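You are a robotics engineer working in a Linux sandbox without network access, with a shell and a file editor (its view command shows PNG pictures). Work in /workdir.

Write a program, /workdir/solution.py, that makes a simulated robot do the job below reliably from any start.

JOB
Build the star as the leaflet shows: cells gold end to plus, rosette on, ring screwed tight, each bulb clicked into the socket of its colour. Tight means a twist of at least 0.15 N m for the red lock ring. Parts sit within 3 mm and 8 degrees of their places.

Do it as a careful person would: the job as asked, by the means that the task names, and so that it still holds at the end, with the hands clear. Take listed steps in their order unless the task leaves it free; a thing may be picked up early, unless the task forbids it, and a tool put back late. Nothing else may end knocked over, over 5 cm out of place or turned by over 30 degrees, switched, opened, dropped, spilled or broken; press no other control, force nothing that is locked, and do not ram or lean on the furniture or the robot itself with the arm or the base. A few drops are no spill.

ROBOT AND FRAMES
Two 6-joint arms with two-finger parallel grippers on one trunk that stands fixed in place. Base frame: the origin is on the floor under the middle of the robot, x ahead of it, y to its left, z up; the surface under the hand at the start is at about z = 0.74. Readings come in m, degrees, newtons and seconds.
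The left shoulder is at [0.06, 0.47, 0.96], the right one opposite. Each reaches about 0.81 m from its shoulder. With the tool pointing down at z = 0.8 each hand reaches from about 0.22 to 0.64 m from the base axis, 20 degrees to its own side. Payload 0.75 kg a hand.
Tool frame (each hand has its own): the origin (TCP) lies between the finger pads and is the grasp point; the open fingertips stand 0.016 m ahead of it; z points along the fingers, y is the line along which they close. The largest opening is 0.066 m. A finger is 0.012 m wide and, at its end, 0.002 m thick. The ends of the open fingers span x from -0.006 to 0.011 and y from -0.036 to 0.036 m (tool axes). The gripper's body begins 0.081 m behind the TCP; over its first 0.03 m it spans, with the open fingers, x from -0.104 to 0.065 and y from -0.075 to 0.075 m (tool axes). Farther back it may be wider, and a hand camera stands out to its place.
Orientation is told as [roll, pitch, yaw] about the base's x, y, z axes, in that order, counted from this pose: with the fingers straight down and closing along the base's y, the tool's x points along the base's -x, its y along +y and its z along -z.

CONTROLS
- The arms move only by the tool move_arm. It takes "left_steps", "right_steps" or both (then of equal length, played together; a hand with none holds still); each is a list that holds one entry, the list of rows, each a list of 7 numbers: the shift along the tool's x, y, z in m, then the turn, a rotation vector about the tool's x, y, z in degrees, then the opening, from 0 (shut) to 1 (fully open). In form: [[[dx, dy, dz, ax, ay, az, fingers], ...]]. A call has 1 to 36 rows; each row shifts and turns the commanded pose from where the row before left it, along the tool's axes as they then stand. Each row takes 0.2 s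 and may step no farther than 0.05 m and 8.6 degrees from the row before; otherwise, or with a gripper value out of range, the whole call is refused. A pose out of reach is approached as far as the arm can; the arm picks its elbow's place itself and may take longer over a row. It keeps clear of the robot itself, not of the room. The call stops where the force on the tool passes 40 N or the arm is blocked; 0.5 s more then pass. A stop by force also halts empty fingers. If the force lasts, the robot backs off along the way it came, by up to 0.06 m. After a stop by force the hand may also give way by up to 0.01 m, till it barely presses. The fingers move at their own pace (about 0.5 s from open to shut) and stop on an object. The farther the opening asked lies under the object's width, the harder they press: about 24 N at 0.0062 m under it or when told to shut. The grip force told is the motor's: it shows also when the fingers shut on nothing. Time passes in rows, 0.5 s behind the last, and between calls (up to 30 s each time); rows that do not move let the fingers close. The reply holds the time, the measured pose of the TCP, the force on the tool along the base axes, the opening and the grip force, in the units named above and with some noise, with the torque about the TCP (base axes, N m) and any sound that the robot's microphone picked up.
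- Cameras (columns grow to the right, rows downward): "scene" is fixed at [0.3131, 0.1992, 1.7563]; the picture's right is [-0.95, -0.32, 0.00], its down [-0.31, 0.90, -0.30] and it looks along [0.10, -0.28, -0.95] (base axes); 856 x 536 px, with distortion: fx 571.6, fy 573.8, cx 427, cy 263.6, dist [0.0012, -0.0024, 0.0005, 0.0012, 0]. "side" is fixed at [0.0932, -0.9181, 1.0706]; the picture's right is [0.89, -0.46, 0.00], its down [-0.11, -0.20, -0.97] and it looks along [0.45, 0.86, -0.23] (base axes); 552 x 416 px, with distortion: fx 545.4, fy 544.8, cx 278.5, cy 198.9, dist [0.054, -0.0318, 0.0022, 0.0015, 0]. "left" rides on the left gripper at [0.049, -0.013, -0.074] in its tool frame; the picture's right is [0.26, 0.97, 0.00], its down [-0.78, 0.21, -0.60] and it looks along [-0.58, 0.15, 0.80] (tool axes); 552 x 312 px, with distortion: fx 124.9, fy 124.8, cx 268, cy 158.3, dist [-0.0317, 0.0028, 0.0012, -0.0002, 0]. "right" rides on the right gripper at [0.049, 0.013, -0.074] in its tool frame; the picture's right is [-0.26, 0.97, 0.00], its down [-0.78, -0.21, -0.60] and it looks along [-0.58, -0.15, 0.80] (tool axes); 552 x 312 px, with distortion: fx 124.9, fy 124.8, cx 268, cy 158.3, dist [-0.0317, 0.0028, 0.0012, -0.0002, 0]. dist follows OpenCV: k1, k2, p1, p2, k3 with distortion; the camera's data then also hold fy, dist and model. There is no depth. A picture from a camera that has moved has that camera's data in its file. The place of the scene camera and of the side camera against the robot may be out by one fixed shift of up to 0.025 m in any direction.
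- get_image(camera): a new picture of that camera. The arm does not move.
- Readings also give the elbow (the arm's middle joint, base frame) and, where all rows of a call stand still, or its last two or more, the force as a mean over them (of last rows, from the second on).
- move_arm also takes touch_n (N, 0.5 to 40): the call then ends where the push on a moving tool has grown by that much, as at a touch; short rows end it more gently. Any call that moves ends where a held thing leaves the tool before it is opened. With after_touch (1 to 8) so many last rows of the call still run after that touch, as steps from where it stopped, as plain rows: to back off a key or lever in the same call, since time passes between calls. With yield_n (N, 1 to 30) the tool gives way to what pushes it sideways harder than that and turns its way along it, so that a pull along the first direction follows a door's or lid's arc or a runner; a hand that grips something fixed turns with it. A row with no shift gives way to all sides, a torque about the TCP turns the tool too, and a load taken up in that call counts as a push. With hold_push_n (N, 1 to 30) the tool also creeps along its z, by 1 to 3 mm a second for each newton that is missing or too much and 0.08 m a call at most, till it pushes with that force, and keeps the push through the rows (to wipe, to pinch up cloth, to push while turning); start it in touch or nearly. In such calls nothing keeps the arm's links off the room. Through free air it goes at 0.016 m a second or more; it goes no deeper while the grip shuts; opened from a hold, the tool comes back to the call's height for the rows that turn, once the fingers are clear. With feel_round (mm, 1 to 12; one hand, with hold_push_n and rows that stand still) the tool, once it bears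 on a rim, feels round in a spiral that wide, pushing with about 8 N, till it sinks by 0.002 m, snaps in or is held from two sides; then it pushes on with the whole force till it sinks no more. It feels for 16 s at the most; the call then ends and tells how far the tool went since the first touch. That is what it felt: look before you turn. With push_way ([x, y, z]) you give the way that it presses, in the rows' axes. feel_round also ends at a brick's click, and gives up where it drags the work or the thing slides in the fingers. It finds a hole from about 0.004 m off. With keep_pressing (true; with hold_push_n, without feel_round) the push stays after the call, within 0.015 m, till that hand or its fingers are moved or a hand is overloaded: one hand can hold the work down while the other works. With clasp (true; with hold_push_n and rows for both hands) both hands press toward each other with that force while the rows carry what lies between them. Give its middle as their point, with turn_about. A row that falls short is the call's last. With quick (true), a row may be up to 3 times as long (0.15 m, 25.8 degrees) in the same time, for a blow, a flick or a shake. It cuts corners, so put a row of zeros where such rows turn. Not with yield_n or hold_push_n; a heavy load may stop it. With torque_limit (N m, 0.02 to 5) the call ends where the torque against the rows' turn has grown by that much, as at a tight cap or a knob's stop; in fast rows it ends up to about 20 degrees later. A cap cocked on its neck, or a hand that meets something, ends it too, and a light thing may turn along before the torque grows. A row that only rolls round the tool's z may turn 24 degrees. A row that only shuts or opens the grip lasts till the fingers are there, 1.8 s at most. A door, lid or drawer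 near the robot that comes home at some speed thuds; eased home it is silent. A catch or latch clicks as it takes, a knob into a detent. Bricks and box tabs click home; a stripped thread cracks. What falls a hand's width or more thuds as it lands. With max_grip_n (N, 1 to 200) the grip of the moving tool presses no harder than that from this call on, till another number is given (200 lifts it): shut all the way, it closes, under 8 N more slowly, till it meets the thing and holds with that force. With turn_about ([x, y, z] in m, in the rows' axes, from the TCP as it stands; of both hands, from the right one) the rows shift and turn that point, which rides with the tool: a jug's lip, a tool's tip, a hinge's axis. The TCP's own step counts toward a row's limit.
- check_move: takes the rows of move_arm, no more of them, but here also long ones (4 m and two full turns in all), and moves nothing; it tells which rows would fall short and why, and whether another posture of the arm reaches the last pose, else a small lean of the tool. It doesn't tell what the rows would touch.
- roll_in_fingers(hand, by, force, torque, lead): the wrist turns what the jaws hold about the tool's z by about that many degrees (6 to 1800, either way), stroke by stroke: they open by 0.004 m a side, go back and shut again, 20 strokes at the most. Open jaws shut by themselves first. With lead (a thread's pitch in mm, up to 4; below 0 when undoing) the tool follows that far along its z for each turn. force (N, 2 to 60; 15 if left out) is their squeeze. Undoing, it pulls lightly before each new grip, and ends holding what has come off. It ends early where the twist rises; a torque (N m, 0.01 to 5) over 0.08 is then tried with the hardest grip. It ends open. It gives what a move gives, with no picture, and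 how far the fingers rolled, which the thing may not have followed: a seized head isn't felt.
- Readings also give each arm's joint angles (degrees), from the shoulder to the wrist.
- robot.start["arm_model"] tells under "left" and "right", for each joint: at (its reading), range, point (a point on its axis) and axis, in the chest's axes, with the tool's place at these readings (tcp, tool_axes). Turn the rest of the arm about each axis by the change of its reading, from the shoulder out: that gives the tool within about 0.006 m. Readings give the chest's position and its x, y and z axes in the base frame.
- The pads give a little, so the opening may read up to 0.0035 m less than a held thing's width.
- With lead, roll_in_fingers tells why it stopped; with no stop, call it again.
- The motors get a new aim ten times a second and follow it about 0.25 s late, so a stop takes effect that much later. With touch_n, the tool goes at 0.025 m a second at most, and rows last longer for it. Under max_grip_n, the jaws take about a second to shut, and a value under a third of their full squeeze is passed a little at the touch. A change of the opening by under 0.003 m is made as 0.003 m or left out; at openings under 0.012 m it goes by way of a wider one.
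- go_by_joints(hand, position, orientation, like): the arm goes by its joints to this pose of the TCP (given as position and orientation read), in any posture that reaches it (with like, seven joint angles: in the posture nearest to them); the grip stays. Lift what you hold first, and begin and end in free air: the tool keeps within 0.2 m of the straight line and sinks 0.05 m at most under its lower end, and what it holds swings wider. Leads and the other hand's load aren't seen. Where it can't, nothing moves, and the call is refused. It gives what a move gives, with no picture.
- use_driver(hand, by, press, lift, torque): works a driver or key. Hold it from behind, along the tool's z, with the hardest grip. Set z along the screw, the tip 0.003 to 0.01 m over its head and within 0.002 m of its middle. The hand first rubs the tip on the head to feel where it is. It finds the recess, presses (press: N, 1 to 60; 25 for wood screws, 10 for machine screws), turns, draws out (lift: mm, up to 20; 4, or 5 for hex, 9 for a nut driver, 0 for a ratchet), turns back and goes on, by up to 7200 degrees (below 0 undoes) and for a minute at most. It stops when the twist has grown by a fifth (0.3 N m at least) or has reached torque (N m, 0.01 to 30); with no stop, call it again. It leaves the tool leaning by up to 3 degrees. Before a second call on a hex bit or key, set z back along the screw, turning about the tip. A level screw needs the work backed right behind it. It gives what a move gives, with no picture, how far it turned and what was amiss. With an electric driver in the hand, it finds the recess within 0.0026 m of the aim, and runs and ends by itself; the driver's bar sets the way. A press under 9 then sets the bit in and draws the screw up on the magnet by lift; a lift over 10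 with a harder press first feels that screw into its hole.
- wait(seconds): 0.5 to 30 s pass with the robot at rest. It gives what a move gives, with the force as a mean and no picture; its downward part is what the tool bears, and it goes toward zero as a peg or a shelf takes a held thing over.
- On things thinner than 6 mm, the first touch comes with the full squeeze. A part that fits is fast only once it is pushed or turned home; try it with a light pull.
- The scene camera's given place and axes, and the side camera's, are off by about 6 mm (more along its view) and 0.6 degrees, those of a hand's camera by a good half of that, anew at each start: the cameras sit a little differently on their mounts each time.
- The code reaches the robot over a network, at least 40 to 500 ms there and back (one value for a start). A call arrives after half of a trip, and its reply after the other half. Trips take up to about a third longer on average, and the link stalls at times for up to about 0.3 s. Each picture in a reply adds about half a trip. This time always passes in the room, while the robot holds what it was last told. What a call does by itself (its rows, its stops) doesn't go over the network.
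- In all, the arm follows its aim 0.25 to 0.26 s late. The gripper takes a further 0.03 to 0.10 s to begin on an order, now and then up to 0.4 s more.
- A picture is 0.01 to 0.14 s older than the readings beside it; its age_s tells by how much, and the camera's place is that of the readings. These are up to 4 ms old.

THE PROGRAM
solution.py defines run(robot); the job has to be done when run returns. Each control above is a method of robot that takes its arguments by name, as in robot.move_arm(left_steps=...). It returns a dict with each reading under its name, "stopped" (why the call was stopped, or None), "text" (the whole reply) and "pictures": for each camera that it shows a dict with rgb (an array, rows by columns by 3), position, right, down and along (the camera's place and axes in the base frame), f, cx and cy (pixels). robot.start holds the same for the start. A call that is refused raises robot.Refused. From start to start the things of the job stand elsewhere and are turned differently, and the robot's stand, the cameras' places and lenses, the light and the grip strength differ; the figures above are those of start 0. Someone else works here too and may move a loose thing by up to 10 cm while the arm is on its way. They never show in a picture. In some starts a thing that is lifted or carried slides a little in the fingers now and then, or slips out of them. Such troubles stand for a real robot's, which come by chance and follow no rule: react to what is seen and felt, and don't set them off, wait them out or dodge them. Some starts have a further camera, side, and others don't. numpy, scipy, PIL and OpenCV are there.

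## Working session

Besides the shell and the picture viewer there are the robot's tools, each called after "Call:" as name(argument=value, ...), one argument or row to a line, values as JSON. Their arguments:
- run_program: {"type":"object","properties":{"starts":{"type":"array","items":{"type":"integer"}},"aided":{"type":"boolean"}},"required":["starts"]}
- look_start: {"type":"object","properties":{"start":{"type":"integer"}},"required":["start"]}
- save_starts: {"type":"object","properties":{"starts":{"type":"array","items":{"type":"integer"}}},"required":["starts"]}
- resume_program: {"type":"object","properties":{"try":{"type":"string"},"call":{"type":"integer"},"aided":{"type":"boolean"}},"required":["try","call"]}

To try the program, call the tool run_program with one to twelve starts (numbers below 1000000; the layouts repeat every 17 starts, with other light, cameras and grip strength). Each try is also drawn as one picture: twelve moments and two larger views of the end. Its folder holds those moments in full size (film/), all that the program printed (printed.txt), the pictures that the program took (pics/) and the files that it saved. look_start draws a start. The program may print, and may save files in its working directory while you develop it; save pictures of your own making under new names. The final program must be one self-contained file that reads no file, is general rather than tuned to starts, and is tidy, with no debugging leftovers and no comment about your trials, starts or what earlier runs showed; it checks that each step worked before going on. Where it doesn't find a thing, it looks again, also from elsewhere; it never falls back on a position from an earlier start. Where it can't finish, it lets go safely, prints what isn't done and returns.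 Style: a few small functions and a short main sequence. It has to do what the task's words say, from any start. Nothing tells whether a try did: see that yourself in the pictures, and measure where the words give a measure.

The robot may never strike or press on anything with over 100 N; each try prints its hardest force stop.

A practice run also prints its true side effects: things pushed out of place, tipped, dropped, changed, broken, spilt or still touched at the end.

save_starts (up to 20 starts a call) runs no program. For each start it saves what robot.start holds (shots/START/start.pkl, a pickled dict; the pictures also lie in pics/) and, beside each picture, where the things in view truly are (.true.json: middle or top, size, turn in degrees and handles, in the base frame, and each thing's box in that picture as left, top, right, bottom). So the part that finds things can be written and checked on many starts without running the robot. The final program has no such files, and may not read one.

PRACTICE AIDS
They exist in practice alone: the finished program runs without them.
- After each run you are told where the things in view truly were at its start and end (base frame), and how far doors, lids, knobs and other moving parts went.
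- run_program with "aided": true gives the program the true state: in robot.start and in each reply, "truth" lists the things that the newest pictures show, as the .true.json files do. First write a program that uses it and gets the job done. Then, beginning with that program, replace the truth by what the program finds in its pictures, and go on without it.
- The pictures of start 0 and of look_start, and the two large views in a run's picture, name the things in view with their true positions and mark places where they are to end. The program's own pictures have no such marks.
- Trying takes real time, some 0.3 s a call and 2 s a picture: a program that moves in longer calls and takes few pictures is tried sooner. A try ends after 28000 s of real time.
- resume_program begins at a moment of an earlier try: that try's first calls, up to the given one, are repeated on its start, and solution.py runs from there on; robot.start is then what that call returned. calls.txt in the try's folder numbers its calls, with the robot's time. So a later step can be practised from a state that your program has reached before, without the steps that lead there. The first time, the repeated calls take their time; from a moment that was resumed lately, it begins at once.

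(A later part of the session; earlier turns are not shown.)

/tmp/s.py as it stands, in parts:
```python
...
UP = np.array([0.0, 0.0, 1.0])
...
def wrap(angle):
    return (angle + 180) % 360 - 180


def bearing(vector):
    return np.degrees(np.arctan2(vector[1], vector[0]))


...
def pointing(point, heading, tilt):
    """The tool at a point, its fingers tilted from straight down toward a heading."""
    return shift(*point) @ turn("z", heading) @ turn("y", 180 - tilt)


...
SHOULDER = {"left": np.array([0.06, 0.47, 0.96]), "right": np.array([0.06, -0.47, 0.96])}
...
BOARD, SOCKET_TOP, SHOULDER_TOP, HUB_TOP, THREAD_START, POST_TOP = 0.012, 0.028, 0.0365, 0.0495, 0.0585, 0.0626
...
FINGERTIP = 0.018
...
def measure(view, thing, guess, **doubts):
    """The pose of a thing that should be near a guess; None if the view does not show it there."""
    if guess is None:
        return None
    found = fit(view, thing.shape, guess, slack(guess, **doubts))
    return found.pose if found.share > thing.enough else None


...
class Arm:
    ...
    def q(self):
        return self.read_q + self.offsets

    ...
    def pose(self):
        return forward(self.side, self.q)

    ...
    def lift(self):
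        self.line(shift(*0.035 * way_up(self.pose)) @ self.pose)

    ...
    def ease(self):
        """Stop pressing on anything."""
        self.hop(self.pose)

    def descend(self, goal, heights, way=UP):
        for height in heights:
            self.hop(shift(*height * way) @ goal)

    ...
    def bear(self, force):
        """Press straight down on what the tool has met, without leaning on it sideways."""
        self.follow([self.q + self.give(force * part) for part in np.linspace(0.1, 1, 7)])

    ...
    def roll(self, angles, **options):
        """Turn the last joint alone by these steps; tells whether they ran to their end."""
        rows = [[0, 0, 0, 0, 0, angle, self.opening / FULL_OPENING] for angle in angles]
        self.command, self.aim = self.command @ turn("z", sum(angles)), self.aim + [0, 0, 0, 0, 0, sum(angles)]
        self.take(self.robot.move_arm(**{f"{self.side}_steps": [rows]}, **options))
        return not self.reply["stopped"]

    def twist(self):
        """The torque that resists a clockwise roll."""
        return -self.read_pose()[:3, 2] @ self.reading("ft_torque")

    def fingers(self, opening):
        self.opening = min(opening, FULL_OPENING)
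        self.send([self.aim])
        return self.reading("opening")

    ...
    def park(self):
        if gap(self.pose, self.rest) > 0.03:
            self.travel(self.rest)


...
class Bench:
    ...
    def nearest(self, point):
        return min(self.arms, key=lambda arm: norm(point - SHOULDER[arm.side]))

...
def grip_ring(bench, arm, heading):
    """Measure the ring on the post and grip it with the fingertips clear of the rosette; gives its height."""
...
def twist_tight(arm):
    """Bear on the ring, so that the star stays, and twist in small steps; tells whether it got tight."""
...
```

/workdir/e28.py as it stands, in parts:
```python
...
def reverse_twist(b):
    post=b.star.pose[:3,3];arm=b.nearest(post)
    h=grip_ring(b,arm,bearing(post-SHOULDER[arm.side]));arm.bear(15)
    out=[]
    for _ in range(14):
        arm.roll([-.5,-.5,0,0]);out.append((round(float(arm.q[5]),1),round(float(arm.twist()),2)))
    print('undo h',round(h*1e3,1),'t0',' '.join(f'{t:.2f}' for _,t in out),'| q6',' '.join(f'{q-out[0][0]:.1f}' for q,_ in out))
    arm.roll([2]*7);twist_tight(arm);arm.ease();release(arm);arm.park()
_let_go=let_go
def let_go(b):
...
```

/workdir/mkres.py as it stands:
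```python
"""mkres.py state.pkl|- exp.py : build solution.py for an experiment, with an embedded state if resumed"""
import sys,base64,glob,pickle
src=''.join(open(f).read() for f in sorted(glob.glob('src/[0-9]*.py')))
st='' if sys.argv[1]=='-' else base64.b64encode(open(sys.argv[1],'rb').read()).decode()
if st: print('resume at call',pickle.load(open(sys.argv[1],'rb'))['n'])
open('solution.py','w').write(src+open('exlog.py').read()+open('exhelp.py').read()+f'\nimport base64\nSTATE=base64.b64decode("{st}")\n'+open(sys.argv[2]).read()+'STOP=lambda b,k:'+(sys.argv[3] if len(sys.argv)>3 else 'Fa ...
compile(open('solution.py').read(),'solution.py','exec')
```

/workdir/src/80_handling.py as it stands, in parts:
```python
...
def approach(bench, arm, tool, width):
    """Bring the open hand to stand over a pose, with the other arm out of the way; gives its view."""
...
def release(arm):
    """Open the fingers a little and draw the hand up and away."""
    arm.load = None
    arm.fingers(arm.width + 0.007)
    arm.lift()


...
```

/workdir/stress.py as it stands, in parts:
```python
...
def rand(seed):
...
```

```bash
cd /workdir && grep -v "^While" stress_a.txt | awk '{print $1,$2}' | tr '\n' ' '; echo; grep -v "^While" stress_a.txt | grep -E "\['" | sed 's/\(NUDGE [a-z]* inf \)\{2,\}/\1.../' | cut -c1-420; grep "^While" stress_a.txt | sort | uniq -c; python3 mv.py runs/071_start* 2>&1 | tail -30 | cut -c1-200
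```

```text
0 17s 1 40s 2 34s 3 16s 4 17s 5 24s 6 41s 7 28s 8 40s 9 46s 10 110s 11 44s 12 26s 13 53s 14 39s 15 15s 16 20s 17 9s 18 43s 19 43s 20 25s 21 35s 22 37s 23 21s 24 21s 25 39s 26 16s 27 19s 28 37s 29 23s 30 45s 31 32s 32 22s 33 20s 34 38s 35 25s 36 27s 37 45s 38 72s 39 33s 40 41s 41 50s 42 86s 43 41s 44 28s 45 55s 46 62s 47 20s 48 23s 49 31s 50 18s 51 29s 52 14s 53 22s 54 35s 55 18s 56 26s 57 28s 58 19s 59 6s 
0 17s ora>r(0.37,-0.24) STAR r(20, 25) ->(0.405,0.025,0) blocks:0 [fir_l0_3+1] [sec_r0_2+1] [ros_l35_2+0] [rin_l0_1+0] NUDGE whi inf ...['fit the white bulb', 'fit the orange bulb', 'fit the red bulb', 'fit the yellow bulb', 'fit the blue bulb', 'fit the green bulb']
2 34s blu>r(0.37,-0.24) sec>r(0.25,-0.04) STAR l(300, 25) ->(0.405,0.010,0) blocks:0 [fir_l0_2+1] [sec_r-15_3+1] [ros_l25_1+0] [rin_l0_1+0] whi>r(0.49,-0.52) [whi_r-40_2+1] [ora_r-35_1+2] red>r(0.53,-0.48) [red_r-40_2+1] [yel_r-35_2+1] [blu_r-40_2+1] NUDGE gre inf ...['fit the green bulb']
3 16s STAR l(280, 25) ->(0.405,0.010,-8) blocks:0 NUDGE fir inf ...['fit the first cell', 'fit the second cell', 'fit the rosette', 'fit the ring', 'tighten the ring', 'fit the white bulb', 'fit the green bulb', 'fit the yellow bulb', 'fit the blue bulb', 'fit the red bulb', 'fit the orange bulb']
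4 17s STAR r(20, 25) ->(0.390,0.010,8) blocks:0 NUDGE fir inf ...['fit the first cell', 'fit the second cell', 'fit the rosette', 'fit the ring', 'tighten the ring', 'fit the white bulb', 'fit the orange bulb', 'fit the red bulb', 'fit the blue bulb', 'fit the yellow bulb', 'fit the green bulb']
6 41s gre>r(0.37,-0.32) sec>l(0.45,0.24) STAR r(0, 15) ->(0.390,0.010,8) blocks:0 NUDGE fir inf ...['fit the first cell', 'fit the second cell', 'fit the rosette', 'fit the ring', 'tighten the ring', 'fit the white bulb', 'fit the green bulb', 'fit the blue bulb', 'fit the yellow bulb', 'fit the orange bulb', 'fit the red bulb']
9 46s fir>l(0.45,0.24) STAR r(0, 15) ->(0.390,0.010,8) blocks:0 [fir_l-15_3+1] [sec_r0_2+1] [ros_l35_2+0] [rin_l0_1+0] NUDGE whi 30 NUDGE whi inf ...['fit the white bulb', 'fit the red bulb', 'fit the yellow bulb', 'fit the orange bulb', 'fit the green bulb', 'fit the blue bulb']
10 110s STAR l(320, 25) ->(0.405,0.010,-8) blocks:0 [fir_l0_2+1] sec>l(0.25,-0.04) [sec_r15_3+1] [ros_l25_2+0] [rin_l0_1+0] whi>r(0.53,-0.52) [whi_r15_1+3] NUDGE ora inf ...['fit the orange bulb', 'fit the blue bulb', 'fit the red bulb', 'fit the green bulb', 'fit the yellow bulb']
14 39s ora>r(0.37,-0.24) blu>r(0.49,-0.52) STAR r(40, 35) ->(0.405,0.010,8) blocks:0 fir>l(0.25,-0.04) [fir_r30_4+2] [sec_l0_2+1] [ros_l35_2+0] [rin_l0_1+0] [whi_r-15_1+3] NUDGE yel inf ...['fit the yellow bulb', 'fit the green bulb', 'fit the red bulb', 'fit the blue bulb', 'fit the orange bulb']
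16 20s STAR l(320, 15) ->(0.405,0.025,8) blocks:0 [fir_l-15_3+1] sec>l(0.53,0.48) [sec_l0_2+1] [ros_l25_1+0] [rin_l0_1+0] [whi_r-30_1+2] NUDGE gre inf ...['fit the green bulb', 'fit the blue bulb', 'fit the yellow bulb', 'fit the orange bulb', 'fit the red bulb']
19 43s gre>r(0.37,-0.32) yel>r(0.37,-0.40) sec>r(0.29,-0.24) STAR r(20, 35) ->(0.390,0.010,8) blocks:0 NUDGE fir inf ...['fit the first cell', 'fit the second cell', 'fit the rosette', 'fit the ring', 'tighten the ring', 'fit the white bulb', 'fit the orange bulb', 'fit the red bulb', 'fit the blue bulb', 'fit the yellow bulb', 'fit the green bulb']
21 35s red>l(0.49,0.48) sec>l(0.25,-0.08) STAR l(0, 25) ->(0.405,0.025,8) blocks:0 [fir_l0_2+1] [sec_r-15_3+1] [ros_l25_1+0] [rin_l0_1+0] [whi_r-35_1+1] NUDGE ora inf ...['fit the orange bulb', 'fit the red bulb', 'fit the blue bulb', 'fit the yellow bulb', 'fit the green bulb']
24 21s red>r(0.49,-0.52) sec>l(0.29,0.16) STAR r(40, 25) ->(0.405,0.010,0) blocks:0 [fir_l15_3+1] [sec_l0_2+1] [ros_l35_2+0] [rin_l0_1+0] [whi_r30_1+2] gre>r(0.41,-0.20) [gre_r-40_2+1] NUDGE blu inf ...['fit the blue bulb', 'fit the yellow bulb', 'fit the orange bulb', 'fit the red bulb']
25 39s blu>r(0.37,-0.20) gre>l(0.49,0.48) STAR l(0, 0) ->(0.405,0.025,8) blocks:0 fir>l(0.29,-0.08) [fir_r0_2+1] [sec_l0_2+1] [ros_l0_1+0] [rin_l15_1+0] [whi_r-35_2+1] [gre_l-40_3+1] [blu_r-40_2+1] yel>r(0.37,-0.24) [yel_r-40_3+1] [ora_r-35_1+1] NUDGE red inf ...['fit the red bulb']
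26 16s STAR r(40, 25) ->(0.405,0.010,-0) blocks:0 [fir_l15_3+1] NUDGE sec inf ...['fit the second cell', 'fit the rosette', 'fit the ring', 'tighten the ring', 'fit the white bulb', 'fit the red bulb', 'fit the yellow bulb', 'fit the green bulb', 'fit the orange bulb', 'fit the blue bulb']
28 37s yel>r(0.37,-0.20) sec>l(0.25,-0.04) STAR l(340, 50) ->(0.405,0.010,0) blocks:0 [fir_l0_2+1] [sec_r-15_3+1] [ros_l15_1+0] [rin_l0_1+0] [whi_r-40_2+1] [ora_r-35_1+2] NUDGE red inf ...['fit the red bulb', 'fit the yellow bulb', 'fit the blue bulb', 'fit the green bulb']
29 23s yel>r(0.49,-0.44) STAR l(300, 15) ->(0.405,0.010,-0) blocks:0 [fir_l0_2+1] NUDGE sec 30 NUDGE sec 31 NUDGE sec inf ...['fit the second cell', 'fit the rosette', 'fit the ring', 'tighten the ring', 'fit the white bulb', 'fit the orange bulb', 'fit the blue bulb', 'fit the red bulb', 'fit the green bulb', 'fit the yellow bulb']
30 45s whi>l(0.53,0.48) fir>l(0.25,-0.08) STAR l(320, 15) ->(0.405,0.025,8) blocks:0 [fir_r15_3+1] [sec_l0_2+1] [ros_l25_1+0] [rin_l0_1+0] [whi_l15_1+2] yel>r(0.49,-0.44) [yel_r-30_2+2] [gre_r-40_2+1] NUDGE red inf ...['fit the red bulb', 'fit the blue bulb', 'fit the orange bulb']
31 32s gre>r(0.37,-0.20) ora>r(0.53,-0.44) STAR l(0, 0) ->(0.405,0.025,8) blocks:0 NUDGE fir 28 NUDGE fir 31 NUDGE fir 32 NUDGE fir 31 NUDGE fir 32 NUDGE fir 31 NUDGE fir 32 NUDGE fir 31 NUDGE fir 32 NUDGE fir 31 NUDGE fir 32 NUDGE fir 31 ['fit the first cell', 'fit the second cell', 'fit the rosette', 'fit the ring', 'tighten the ring', 'fit the white bulb', 'fit the green bulb', 'fit the blue bulb', 'fit the yellow
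36 27s fir>r(0.37,-0.32) STAR r(40, 25) ->(0.390,-0.005,0) blocks:0 [fir_r0_2+1] [sec_l0_3+1] [ros_l35_2+0] [rin_l0_1+0] [whi_r-35_1+1] [gre_r-35_1+1] [blu_r-35_1+1] NUDGE ora 32 NUDGE ora 31 NUDGE ora inf ...['fit the orange bulb', 'fit the yellow bulb', 'fit the red bulb']
40 41s yel>r(0.49,-0.40) red>r(0.25,-0.08) fir>l(0.29,0.16) NUDGE blu inf ...['slide the star into reach', 'fit the first cell', 'fit the second cell', 'fit the rosette', 'fit the ring', 'tighten the ring', 'fit the white bulb', 'fit the orange bulb', 'fit the red bulb', 'fit the yellow bulb', 'fit the green bulb', 'fit the blue bulb']
42 86s whi>r(0.37,-0.20) STAR l(0, 15) ->(0.405,0.025,8) blocks:0 fir>l(0.29,-0.08) [fir_r15_4+1] [sec_l0_2+1] [ros_l0_1+0] [rin_l15_1+0] [whi_r-40_3+1] yel>r(0.25,-0.04) [yel_l-15_1+2] [gre_r-35_3+2] [red_r-35_1+1] [blu_r-40_2+1] NUDGE ora 26 NUDGE ora 27 NUDGE ora 31 NUDGE ora 28 NUDGE ora inf ...['fit the orange bulb']
43 41s ora>r(0.25,-0.08) gre>r(0.45,-0.40) STAR l(0, 0) ->(0.405,0.025,8) blocks:0 fir>l(0.45,0.24) [fir_l15_3+1] [sec_l0_2+1] [ros_l25_1+0] [rin_l0_1+0] NUDGE whi inf ...['fit the white bulb', 'fit the red bulb', 'fit the yellow bulb', 'fit the orange bulb', 'fit the green bulb', 'fit the blue bulb']
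47 20s ora>l(0.49,0.48) NUDGE red inf ...['slide the star into reach', 'fit the first cell', 'fit the second cell', 'fit the rosette', 'fit the ring', 'tighten the ring', 'fit the white bulb', 'fit the orange bulb', 'fit the red bulb', 'fit the yellow bulb', 'fit the green bulb', 'fit the blue bulb']
49 31s whi>r(0.53,-0.52) STAR r(20, 35) ->(0.405,0.010,-0) blocks:0 fir>l(0.25,-0.04) [fir_r15_3+1] NUDGE sec 29 NUDGE sec inf ...['fit the second cell', 'fit the rosette', 'fit the ring', 'tighten the ring', 'fit the white bulb', 'fit the yellow bulb', 'fit the green bulb', 'fit the red bulb', 'fit the blue bulb', 'fit the orange bulb']
54 35s sec>l(0.29,0.20) STAR l(0, 25) ->(0.405,0.025,8) blocks:0 fir>l(0.29,-0.08) [fir_r15_4+1] [sec_l0_2+1] [ros_l0_1+0] [rin_l0_1+0] [whi_r-40_2+1] [yel_r-35_1+3] NUDGE gre inf ...['fit the green bulb', 'fit the red bulb', 'fit the blue bulb', 'fit the orange bulb']
57 28s gre>r(0.37,-0.20) yel>r(0.49,-0.40) STAR l(0, 15) ->(0.405,0.025,8) blocks:0 [fir_l-15_3+1] sec>l(0.53,0.44) [sec_l0_2+1] [ros_l15_1+0] [rin_l0_1+0] [whi_r30_3+2] [gre_r-35_2+3] [blu_l-30_3+2] [yel_r-40_3+1] NUDGE ora inf ...['fit the orange bulb', 'fit the red bulb']
58 19s blu>l(0.49,0.44) STAR l(340, 35) ->(0.405,0.025,8) blocks:0 [fir_l30_3+2] [sec_l-15_3+1] [ros_l35_2+0] [rin_l0_1+0] [whi_r-15_2+3] [blu_l-40_3+1] [ora_r-35_2+2] NUDGE gre 24 NUDGE gre 27 NUDGE gre 28 NUDGE gre inf ...['fit the green bulb', 'fit the red bulb', 'fit the yellow bulb']
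     12 While trying to fit the blue bulb: out of reach.
     48 While trying to fit the first cell: out of reach.
     45 While trying to fit the green bulb: out of reach.
     54 While trying to fit the orange bulb: out of reach.
     36 While trying to fit the red bulb: out of reach.
     33 While trying to fit the second cell: out of reach.
     35 While trying to fit the white bulb: out of reach.
     12 While trying to fit the yellow bulb: out of reach.
     20 While trying to slide the star into reach: out of reach.
Traceback (most recent call last):
  File "/workdir/mv.py", line 4, in <module>
    L=pickle.load(open(f'runs/{run}/log.pkl','rb'));base=L.get('base',0)
                  ~~~~^^^^^^^^^^^^^^^^^^^^^^^^^^^^
FileNotFoundError: [Errno 2] No such file or directory: 'runs/runs/071_start211/log.pkl'
```

```bash
cd /workdir && cat > t14.py <<'EOF'
from stress import *
import re
def far(p): return min(norm((np.array(p)[:2]-s[:2])) for s in SHOULDER.values())
for kind in ('bulb','cell','rosette','ring'):
    d=sorted(round(far(t['centre']),3) for l in L for n,ts in l.items() for t in ts if n.endswith(kind))
    print(kind,'real max',d[-6:])
bad={}
for line in open('stress_a.txt'):
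    if line[0].isdigit():
        i=int(line.split()[0]);m=re.findall(r'NUDGE (\w+)',line);bad[i]=(m[-1] if "['" in line else None)
ok=[]
for i,n in bad.items():
    b=rand(i)
    if n:
        p=[p for p in b.parts if p.name[:3]==n][0];print(i,p.name,p.pose[:2,3].round(3),round(far(p.pose[:3,3]),3),'axis vs radial',round(wrap(bearing(p.pose[:,2])-bearing(p.pose[:3,3]-SHOULDER[b.nearest(p.pose[:3,3]).side]))))
    else: ok+= [round(far(p.pose[:3,3]),3) for p in b.parts if not p.bore]
print('ok far',sorted(ok)[-20:])
EOF
python3 t14.py; python3 mv.py $(cd runs; ls -d 071_start*) 2>&1 | tail -30 | cut -c1-200
```

```text
bulb real max [np.float64(0.676), np.float64(0.68), np.float64(0.683), np.float64(0.689), np.float64(0.691), np.float64(0.692)]
cell real max [np.float64(0.55), np.float64(0.562), np.float64(0.578), np.float64(0.583), np.float64(0.618), np.float64(0.66)]
rosette real max [np.float64(0.662), np.float64(0.668), np.float64(0.673), np.float64(0.686), np.float64(0.688), np.float64(0.719)]
ring real max [np.float64(0.47), np.float64(0.513), np.float64(0.541), np.float64(0.546), np.float64(0.569), np.float64(0.579)]
0 white bulb [ 0.75 -0.01] 0.828 axis vs radial -147
2 green bulb [ 0.72 -0.12] 0.745 axis vs radial 179
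3 first cell [0.71 0.06] 0.766 axis vs radial 145
4 first cell [ 0.71 -0.  ] 0.804 axis vs radial -47
6 first cell [0.65 0.03] 0.739 axis vs radial -98
9 white bulb [ 0.74 -0.21] 0.731 axis vs radial 93
10 orange bulb [ 0.74 -0.24] 0.714 axis vs radial 97
14 yellow bulb [ 0.74 -0.17] 0.743 axis vs radial -52
16 green bulb [0.74 0.03] 0.806 axis vs radial -2
19 first cell [0.69 0.03] 0.766 axis vs radial -178
21 orange bulb [ 0.71 -0.04] 0.78 axis vs radial 176
24 blue bulb [ 0.71 -0.14] 0.724 axis vs radial 85
25 red bulb [ 0.6  -0.02] 0.703 axis vs radial -34
26 second cell [0.68 0.03] 0.757 axis vs radial 6
28 red bulb [ 0.72 -0.15] 0.738 axis vs radial 22
29 second cell [0.69 0.12] 0.723 axis vs radial -154
30 red bulb [0.67 0.05] 0.739 axis vs radial -98
31 first cell [0.71 0.16] 0.719 axis vs radial -122
36 orange bulb [ 0.69 -0.1 ] 0.734 axis vs radial -56
40 blue bulb [ 0.72 -0.01] 0.809 axis vs radial -23
42 orange bulb [ 0.73 -0.24] 0.714 axis vs radial 114
43 white bulb [0.72 0.1 ] 0.76 axis vs radial 41
47 red bulb [ 0.72 -0.04] 0.791 axis vs radial -130
49 second cell [0.66 0.06] 0.722 axis vs radial 46
54 green bulb [ 0.71 -0.07] 0.759 axis vs radial 42
57 orange bulb [ 0.73 -0.11] 0.764 axis vs radial 161
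58 green bulb [ 0.69 -0.16] 0.701 axis vs radial -90
ok far [np.float64(0.677), np.float64(0.679), np.float64(0.681), np.float64(0.684), np.float64(0.687), np.float64(0.689), np.float64(0.69), np.float64(0.691), np.float64(0.695), np.float64(0.695), np.float64(0.696), np.float64(0.699), np.float64(0.7), np.float64(0.701), np.float64(0.702), np.float64(0.706), np.float64(0.709), np.float64(0.711), np.float64(0.711), np.float64(0.722)]
071_start211 
071_start228 
071_start229 
071_start238 
071_start251 
071_start284 
071_start285 
071_start400 
071_start403 
071_start406 
071_start411 
071_start412 
```

```bash
cd /workdir && cat mv.py; ls runs | grep -E "^0(34|36|37|49|50|66|71)_" | tr '\n' ' '; (timeout 500 python3 mv.py $(cd runs; ls -d 049_* 050_* 066_* 037_* 036_* 034_*) 2>&1 | cut -c1-260)
```

```text
"""mv.py RUN...: movements of things between pictures that the program did not handle then"""
import sys,re,pickle,numpy as np
for run in sys.argv[1:]:
    L=pickle.load(open(f'runs/{run}/log.pkl','rb'));base=L.get('base',0)
    grips=[(int(m[1]),'cell' if 'cell' in m[2] else m[2]) for l in open(f'runs/{run}/notes.txt') for m in [re.match(r'\[(\d+)\] (?:grip|nudge) (.*?) (left|right|\d)',l)] if m]
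    last={};out=[]
    for n,cam,T,_ in L['truth']:
        n+=base-1;cur=([g for c,g in grips if c<=n] or ['-'])[-1]
        cells=[t for t in T or [] if t['name']=='penlight cell']
        for t in T or []:
            k=t['name'];c=np.array(t['centre'])
            if k=='penlight cell':
                if len(cells)<2: continue
                ks=[x for x in('cellA','cellB') if x in last]
                if len(ks)<2: k='cellA' if t is cells[0] else 'cellB'
                else:
                    a,b=(np.array(x['centre']) for x in cells);A,B=last['cellA'][1],last['cellB'][1]
                    if t is cells[0]: straight=min(np.linalg.norm(a-A),np.linalg.norm(b-B))<=min(np.linalg.norm(a-B),np.linalg.norm(b-A))
                    k=('cellA','cellB')[int((t is cells[1])==straight)]
            star=[x for x in T if x['name']=='star frame']
            on=star and k!='star frame' and np.linalg.norm(c[:2]-star[0]['centre'][:2])<.14 and c[2]>.762
            if k in last:
                d=np.linalg.norm(c-last[k][1])*1e3;prev=([g for c_,g in grips if c_<=last[k][0]] or ['-'])[-1]
                mine=any(g in t['name'] for g in(cur,prev)) and not(cam=='scene' and last[k][2]=='scene')
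                if d>(6 if k=='star frame' else 2.5) and not mine and not on: out.append(f"{last[k][0]}-{n} {k} {d:.0f}mm (at {cur})")
            last[k]=n,c,cam
    print(run,'; '.join(out))
034_start0 034_start1 034_start2 034_start3 036_start4 036_start5 036_start6 036_start7 036_start8 036_start9 037_start10 037_start11 037_start12 037_start13 037_start14 037_start15 037_start16 049_start100 049_start110 049_start111 049_start112 049_start113 049_start114 049_start115 049_start116 049_start225 050_start120 050_start124 050_start125 050_start126 050_start127 050_start128 050_start129 050_start130 050_start132 050_start133 050_start134 050_start136 066_start203 066_start233 066_start236 066_start242 066_start263 066_start267 066_start288 066_start294 066_start322 066_start402 066_start415 066_start416 071_start211 071_start228 071_start229 071_start238 071_start251 071_start284 071_start285 071_start400 071_start403 071_start406 071_start411 071_start412 034_start0 193-243 star frame 24mm (at white bulb)
034_start1 208-240 star frame 14mm (at white bulb); 338-347 red bulb 55mm (at red bulb); 446-455 blue bulb 21mm (at orange bulb); 446-455 bulb holder 45mm (at orange bulb); 456-465 red bulb 4mm (at orange bulb); 553-559 red bulb 4mm (at green bulb); 560-567 re
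034_start2 161-198 star frame 23mm (at white bulb)
034_start3 165-199 star frame 27mm (at white bulb)
036_start4 87-95 star frame 6mm (at cell)
036_start5 
036_start6 167-177 star frame 10mm (at rosette); 178-188 star frame 9mm (at rosette); 189-199 star frame 10mm (at rosette); 580-588 star frame 7mm (at orange bulb)
036_start7 422-430 star frame 8mm (at white bulb); 516-524 star frame 19mm (at orange bulb); 678-689 blue bulb 123mm (at blue bulb)
036_start8 
036_start9 193-203 star frame 10mm (at rosette); 204-214 star frame 11mm (at rosette); 215-225 star frame 8mm (at rosette); 360-368 yellow bulb 3mm (at white bulb)
037_start10 
037_start11 
037_start12 
037_start13 
037_start14 148-157 star frame 23mm (at cell); 161-170 star frame 21mm (at cell); 364-373 star frame 17mm (at yellow bulb); 374-383 star frame 17mm (at yellow bulb); 437-446 star frame 16mm (at green bulb); 447-456 star frame 16mm (at green bulb)
037_start15 163-172 star frame 22mm (at cell); 173-182 star frame 22mm (at cell)
037_start16 
049_start100 
049_start110 
049_start111 
049_start112 51-54 star frame 73mm (at cell)
049_start113 164-178 star frame 9mm (at cell)
049_start114 
049_start115 
049_start116 
049_start225 
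050_start120 
050_start124 
050_start125 
050_start126 
050_start127 143-157 star frame 33mm (at cell); 158-167 star frame 33mm (at cell)
050_start128 
050_start129 
050_start130 
050_start132 155-169 star frame 22mm (at cell); 170-183 star frame 22mm (at cell)
050_start133 
050_start134 192-210 star frame 14mm (at cell)
050_start136 
066_start203 
066_start233 
066_start236 
066_start242 
066_start263 
066_start267 162-177 star frame 23mm (at cell); 178-187 star frame 25mm (at cell)
066_start288 104-118 star frame 24mm (at cell); 119-130 star frame 26mm (at cell)
066_start294 
066_start322 
066_start402 
066_start415 
066_start416 
```

```bash
cd /workdir && cat > t15.py <<'EOF'
"""parts that moved between the last scene picture and the hand's first look at them"""
import sys,re,pickle,numpy as np,glob,os
S=[np.array([.06,.47]),np.array([.06,-.47])]
far=lambda c:min(np.linalg.norm(np.array(c[:2])-s) for s in S)
n_runs=0
for d in sorted(glob.glob('runs/0[3-7]*_start*')):
    if not os.path.exists(d+'/log.pkl') or not os.path.exists(d+'/notes.txt'): continue
    notes=open(d+'/notes.txt').read()
    if 'calibrate the arms' not in notes and 'slide' not in notes[:600]: continue
    n_runs+=1
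    ev=[(int(m[1]),m[2]) for m in re.finditer(r'\[(\d+)\] TROUBLE the (.*?) is not where it was',notes)]
    if not ev: continue
    L=pickle.load(open(d+'/log.pkl','rb'));T=[(n+L.get('base',0)-1,c,t) for n,c,t,_ in L.get('truth',[]) if t]
    for n,name in ev:
        before=[t for k,c,t in T if k<=n and c=='scene'];after=[t for k,c,t in T if k>n and c=='scene']
        if not before or not after: continue
        key='cell' if 'cell' in name else name
        A=[t['centre'] for t in before[-1] if key in t['name'] and 'rest' not in t['name']];B=[t['centre'] for t in after[0] if key in t['name'] and 'rest' not in t['name']]
        A2=[a for a in A if min([np.linalg.norm(np.subtract(a,b)) for b in B] or [1])>.008];B2=[b for b in B if min([np.linalg.norm(np.subtract(a,b)) for a in A] or [1])>.008]
        print(d[5:],n,name,[(a[:2],round(far(a),3)) for a in A2],'->',[(a[:2],round(far(a),3)) for a in B2])
print(n_runs,'runs')
EOF
timeout 550 python3 t15.py | sed 's/np.float64//g'; grep -l "not where" runs/0{43,63,64}_*/printed.txt | while read f; do echo $f $(grep "not where" $f | sort | uniq -c| cut -c1-110); done
```

```text
034_start0 36 star frame [([0.594, -0.065], (0.67))] -> [([0.536, -0.003], (0.667))]
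034_start0 44 cell [] -> []
034_start0 266 green bulb [] -> []
034_start0 334 yellow bulb [] -> []
034_start0 342 yellow bulb [] -> []
034_start0 350 yellow bulb [] -> []
034_start0 358 yellow bulb [] -> []
034_start0 366 yellow bulb [] -> []
034_start0 374 yellow bulb [] -> []
034_start1 243 white bulb [] -> []
034_start1 350 red bulb [] -> []
034_start1 358 red bulb [] -> []
034_start1 366 red bulb [] -> []
034_start1 374 red bulb [] -> []
034_start1 478 orange bulb [] -> []
034_start1 486 orange bulb [] -> []
034_start1 494 orange bulb [] -> []
034_start1 502 orange bulb [] -> []
034_start1 510 orange bulb [] -> []
034_start2 283 yellow bulb [] -> []
034_start2 291 yellow bulb [] -> []
034_start2 299 yellow bulb [] -> []
034_start2 307 yellow bulb [] -> []
034_start2 315 yellow bulb [] -> []
034_start2 323 yellow bulb [] -> []
034_start3 220 white bulb [] -> []
034_start3 228 white bulb [] -> []
034_start3 236 white bulb [] -> []
034_start3 244 white bulb [] -> []
034_start3 252 white bulb [] -> []
036_start5 330 white bulb [] -> []
036_start5 341 white bulb [] -> []
036_start5 352 white bulb [] -> []
036_start5 363 white bulb [] -> []
037_start10 138 second cell [([0.614, 0.29], (0.583))] -> [([0.692, 0.283], (0.659))]
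037_start11 72 second cell [([0.39, -0.044], (0.539))] -> [([0.439, 0.038], (0.575))]
037_start11 249 rosette [([0.411, 0.014], (0.575))] -> [([0.41, 0.017], (0.572))]
037_start11 260 rosette [] -> []
037_start11 271 rosette [] -> []
037_start11 281 rosette [] -> []
037_start11 291 rosette [] -> []
037_start11 301 rosette [] -> []
037_start11 311 rosette [] -> []
037_start11 321 rosette [] -> []
037_start11 331 rosette [] -> []
037_start11 341 rosette [] -> []
042_start21 325 red bulb [] -> []
042_start21 332 red bulb [] -> []
042_start21 339 red bulb [] -> []
042_start21 346 red bulb [] -> []
042_start21 353 red bulb [] -> []
042_start21 360 red bulb [] -> []
042_start21 367 red bulb [] -> []
042_start21 375 red bulb [] -> []
042_start21 383 red bulb [] -> []
042_start21 390 red bulb [] -> []
042_start23 37 second cell [([0.348, -0.028], (0.528))] -> [([0.329, -0.126], (0.437))]
049_start111 72 second cell [] -> []
049_start111 141 first cell [] -> []
049_start111 357 blue bulb [([0.495, -0.397], (0.441))] -> [([0.514, -0.326], (0.476))]
049_start115 72 star frame [([0.599, -0.017], (0.704))] -> [([0.536, 0.015], (0.658))]
050_start127 172 second cell [([0.248, -0.081], (0.432))] -> [([0.263, -0.002], (0.51))]
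050_start127 182 second cell [] -> []
050_start127 192 second cell [] -> []
050_start132 54 second cell [] -> []
050_start133 115 first cell [([0.529, 0.325], (0.491))] -> [([0.556, 0.274], (0.533))]
050_start134 90 first cell [([0.469, 0.103], (0.55))] -> [([0.398, 0.1], (0.501))]
050_start136 140 rosette [([0.713, 0.17], (0.719))] -> [([0.802, 0.191], (0.793))]
066_start203 180 ring [([0.41, 0.409], (0.355))] -> [([0.494, 0.44], (0.435))]
066_start263 90 star frame [([0.636, 0.11], (0.679))] -> [([0.572, 0.125], (0.617))]
066_start288 153 second cell [([0.289, -0.044], (0.484))] -> [([0.272, 0.007], (0.509))]
066_start402 154 second cell [([0.539, 0.355], (0.493))] -> [([0.54, 0.26], (0.524))]
69 runs
runs/043_start100/printed.txt 1 While trying to fit the second cell: the second cell is not where it was. 1 While trying to slide the star into reach: the first cell is not where it was.
runs/043_start102/printed.txt 1 While trying to fit the ring: the ring is not where it was.
runs/043_start108/printed.txt 1 While trying to fit the second cell: the second cell is not where it was. 1 While trying to slide the star into reach: the first cell is not where it was.
runs/043_start109/printed.txt 1 While trying to fit the first cell: the first cell is not where it was.
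runs/043_start110/printed.txt 11 While trying to fit the white bulb: the white bulb is not where it was.
runs/063_start306/printed.txt 1 While trying to fit the first cell: the first cell is not where it was.
runs/063_start307/printed.txt 1 While trying to fit the rosette: the rosette is not where it was.
runs/063_start310/printed.txt 1 While trying to slide the star into reach: the star frame is not where it was.
runs/064_start320/printed.txt 1 While trying to fit the first cell: the first cell is not where it was.
runs/064_start324/printed.txt 1 While trying to fit the first cell: the first cell is not where it was.
runs/064_start327/printed.txt 1 While trying to fit the first cell: the star frame is not where it was.
runs/064_start329/printed.txt 1 While trying to fit the second cell: the second cell is not where it was.
```

```bash
cd /workdir && python3 - <<'EOF'
s=open('e28.py').read()
s=s.replace("h=grip_ring(b,arm,bearing(post-SHOULDER[arm.side]));arm.bear(15)","""heading=bearing(post-SHOULDER[arm.side]);h=0
    view=approach(b,arm,pointing(post+(POST_TOP+FINGERTIP+.02)*UP,heading,0),b.ring.width)
    p=measure(view,b.star,b.star.pose,height=.002,dip=1);post=post if p is None else p[:3,3]
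    arm.descend(pointing(post+(HUB_TOP+.006+FINGERTIP)*UP,heading,0),(.045,.022,.009,0));print('opening',arm.fingers(0),p is not None);arm.bear(15)""")
s=s.replace("arm.roll([2]*7);twist_tight(arm);arm.ease();release(arm);arm.park()","""out=[]
    for _ in range(14):
        arm.roll([1,.5,0,0]);out.append((round(float(arm.q[5]),1),round(float(arm.twist()),2)))
    print('redo',' '.join(f'{t:.2f}' for _,t in out),'| q6',' '.join(f'{q-out[0][0]:.1f}' for q,_ in out))
    arm.ease();release(arm);arm.lift();arm.park()""")
open('e29.py','w').write(s)
EOF
grep kept runs/071_start412/notes.txt | tail -2; grep twists runs/071_start412/notes.txt;  grep kept runs/071_start251/notes.txt | tail -1;grep twists runs/071_start251/notes.txt; tail -22 e29.py
```

```text
[342] kept k13
[366] kept k14
[230]   twists [0.27 0.47 0.57] [408.   -6.6 812. ] [-7.9, -12.6, 8.0] []
[437] kept k18
[264]   twists [0.31 0.49 0.62] [407.5  11.7 811.1] [13.1, -18.0, 12.9] []
_run2=run
def reverse_twist(b):
    post=b.star.pose[:3,3];arm=b.nearest(post)
    heading=bearing(post-SHOULDER[arm.side]);h=0
    view=approach(b,arm,pointing(post+(POST_TOP+FINGERTIP+.02)*UP,heading,0),b.ring.width)
    p=measure(view,b.star,b.star.pose,height=.002,dip=1);post=post if p is None else p[:3,3]
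    arm.descend(pointing(post+(HUB_TOP+.006+FINGERTIP)*UP,heading,0),(.045,.022,.009,0));print('opening',arm.fingers(0),p is not None);arm.bear(15)
    out=[]
    for _ in range(14):
        arm.roll([-.5,-.5,0,0]);out.append((round(float(arm.q[5]),1),round(float(arm.twist()),2)))
    print('undo h',round(h*1e3,1),'t0',' '.join(f'{t:.2f}' for _,t in out),'| q6',' '.join(f'{q-out[0][0]:.1f}' for q,_ in out))
    out=[]
    for _ in range(14):
        arm.roll([1,.5,0,0]);out.append((round(float(arm.q[5]),1),round(float(arm.twist()),2)))
    print('redo',' '.join(f'{t:.2f}' for _,t in out),'| q6',' '.join(f'{q-out[0][0]:.1f}' for q,_ in out))
    arm.ease();release(arm);arm.lift();arm.park()
_let_go=let_go
def let_go(b):
    _let_go(b)
    if not steps_left(b):
        try: reverse_twist(b)
        except Trouble as t: print('undo failed',t);_let_go(b)
```

```bash
cd /workdir && grep twists runs/071_start403/notes.txt; K=$(grep kept runs/071_start403/notes.txt | tail -1 | awk '{print $3}'); echo $K; python3 mkres.py runs/071_start403/$K.pkl e29.py
```

```text
[308]   twists [0.22 0.36 0.47] [405.6  11.9 810. ] [-11.8, 11.9, 7.5] []
k17
resume at call 422
```

Call:
resume_program(
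  try="071_start403",
  call=422,
  aided=true,
)

```text
start 403: the program ran to its end; ended at 1011 s after 70 calls; force stops 0; side effects: none; picture: runs/072_start403/film.png
truly, at the start (base frame, m): star frame middle [0.598, -0.082, 0.771], turned -89.0 degrees; gold rosette middle [0.647, 0.168, 0.746], turned 175.0 degrees; green bulb middle [0.322, -0.064, 0.751], turned -179.0 degrees; white bulb middle [0.689, -0.307, 0.751], turned 66.0 degrees; red bulb middle [0.513, -0.276, 0.751], turned 78.0 degrees; orange bulb middle [0.385, -0.171, 0.751], turned 135.0 degrees; blue bulb middle [0.313, -0.216, 0.751], turned -146.0 degrees; yellow bulb middle [0.387, -0.299, 0.751], turned -19.0 degrees; penlight cell middle [0.391, -0.034, 0.747], turned -13.0 degrees; penlight cell middle [0.497, 0.212, 0.747], turned 4.0 degrees; red lock ring middle [0.348, 0.262, 0.746], turned 91.0 degrees; cell rest middle [0.47, 0.14, 0.744], turned -90.0 degrees; bulb holder middle [0.51, -0.4, 0.749], turned -90.0 degrees
truly, at the end (base frame, m): star frame middle [0.412, -0.004, 0.771], turned -129.0 degrees; gold rosette middle [0.402, 0.004, 0.783], turned -175.0 degrees; green bulb middle [0.372, 0.112, 0.787], turned -129.0 degrees; white bulb middle [0.401, 0.004, 0.822], turned -37.0 degrees; red bulb middle [0.489, -0.065, 0.787], turned -56.0 degrees; orange bulb middle [0.362, -0.1, 0.787], turned 13.0 degrees; blue bulb middle [0.29, 0.01, 0.787], turned -40.0 degrees; yellow bulb middle [0.495, 0.066, 0.787], turned -70.0 degrees; penlight cell middle [0.433, -0.02, 0.765], turned -128.0 degrees; penlight cell middle [0.37, 0.029, 0.765], turned -130.0 degrees; red lock ring middle [0.401, 0.004, 0.796], turned 141.0 degrees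; bulb holder middle [0.51, -0.4, 0.749], turned -90.0 degrees
opening 0.0389 True
undo h 0.0 t0 -0.26 -0.31 -0.30 -0.29 -0.26 -0.14 -0.07 -0.09 -0.11 -0.23 -0.26 -0.25 -0.30 -0.28 | q6 0.0 -0.7 -1.8 -3.0 -4.3 -5.4 -6.6 -7.6 -8.5 -9.4 -10.1 -11.2 -11.8 -13.1
redo 0.05 0.29 0.37 0.38 0.38 0.42 0.47 0.50 0.51 0.61 0.69 0.82 0.69 0.65 | q6 0.0 0.7 2.1 3.6 5.0 6.2 7.6 9.3 10.3 11.5 12.8 14.1 16.2 17.8
The star is built.
```

```bash
cd /workdir && rm -rf src_old10 && cp -r src src_old10 && python3 build.py solution.py | grep -v "unused local"; grep -nE "# dev|note\(|pickle|open\(|truth|STATE" solution.py; md5sum solution.py
```

```text
unused globals set()
unread attrs set()
unused methods set()
1671 lines; longest 120 ; over 120: 0
6d0d8d6478b5fe4ca7ad7c76f458ba63  solution.py
```

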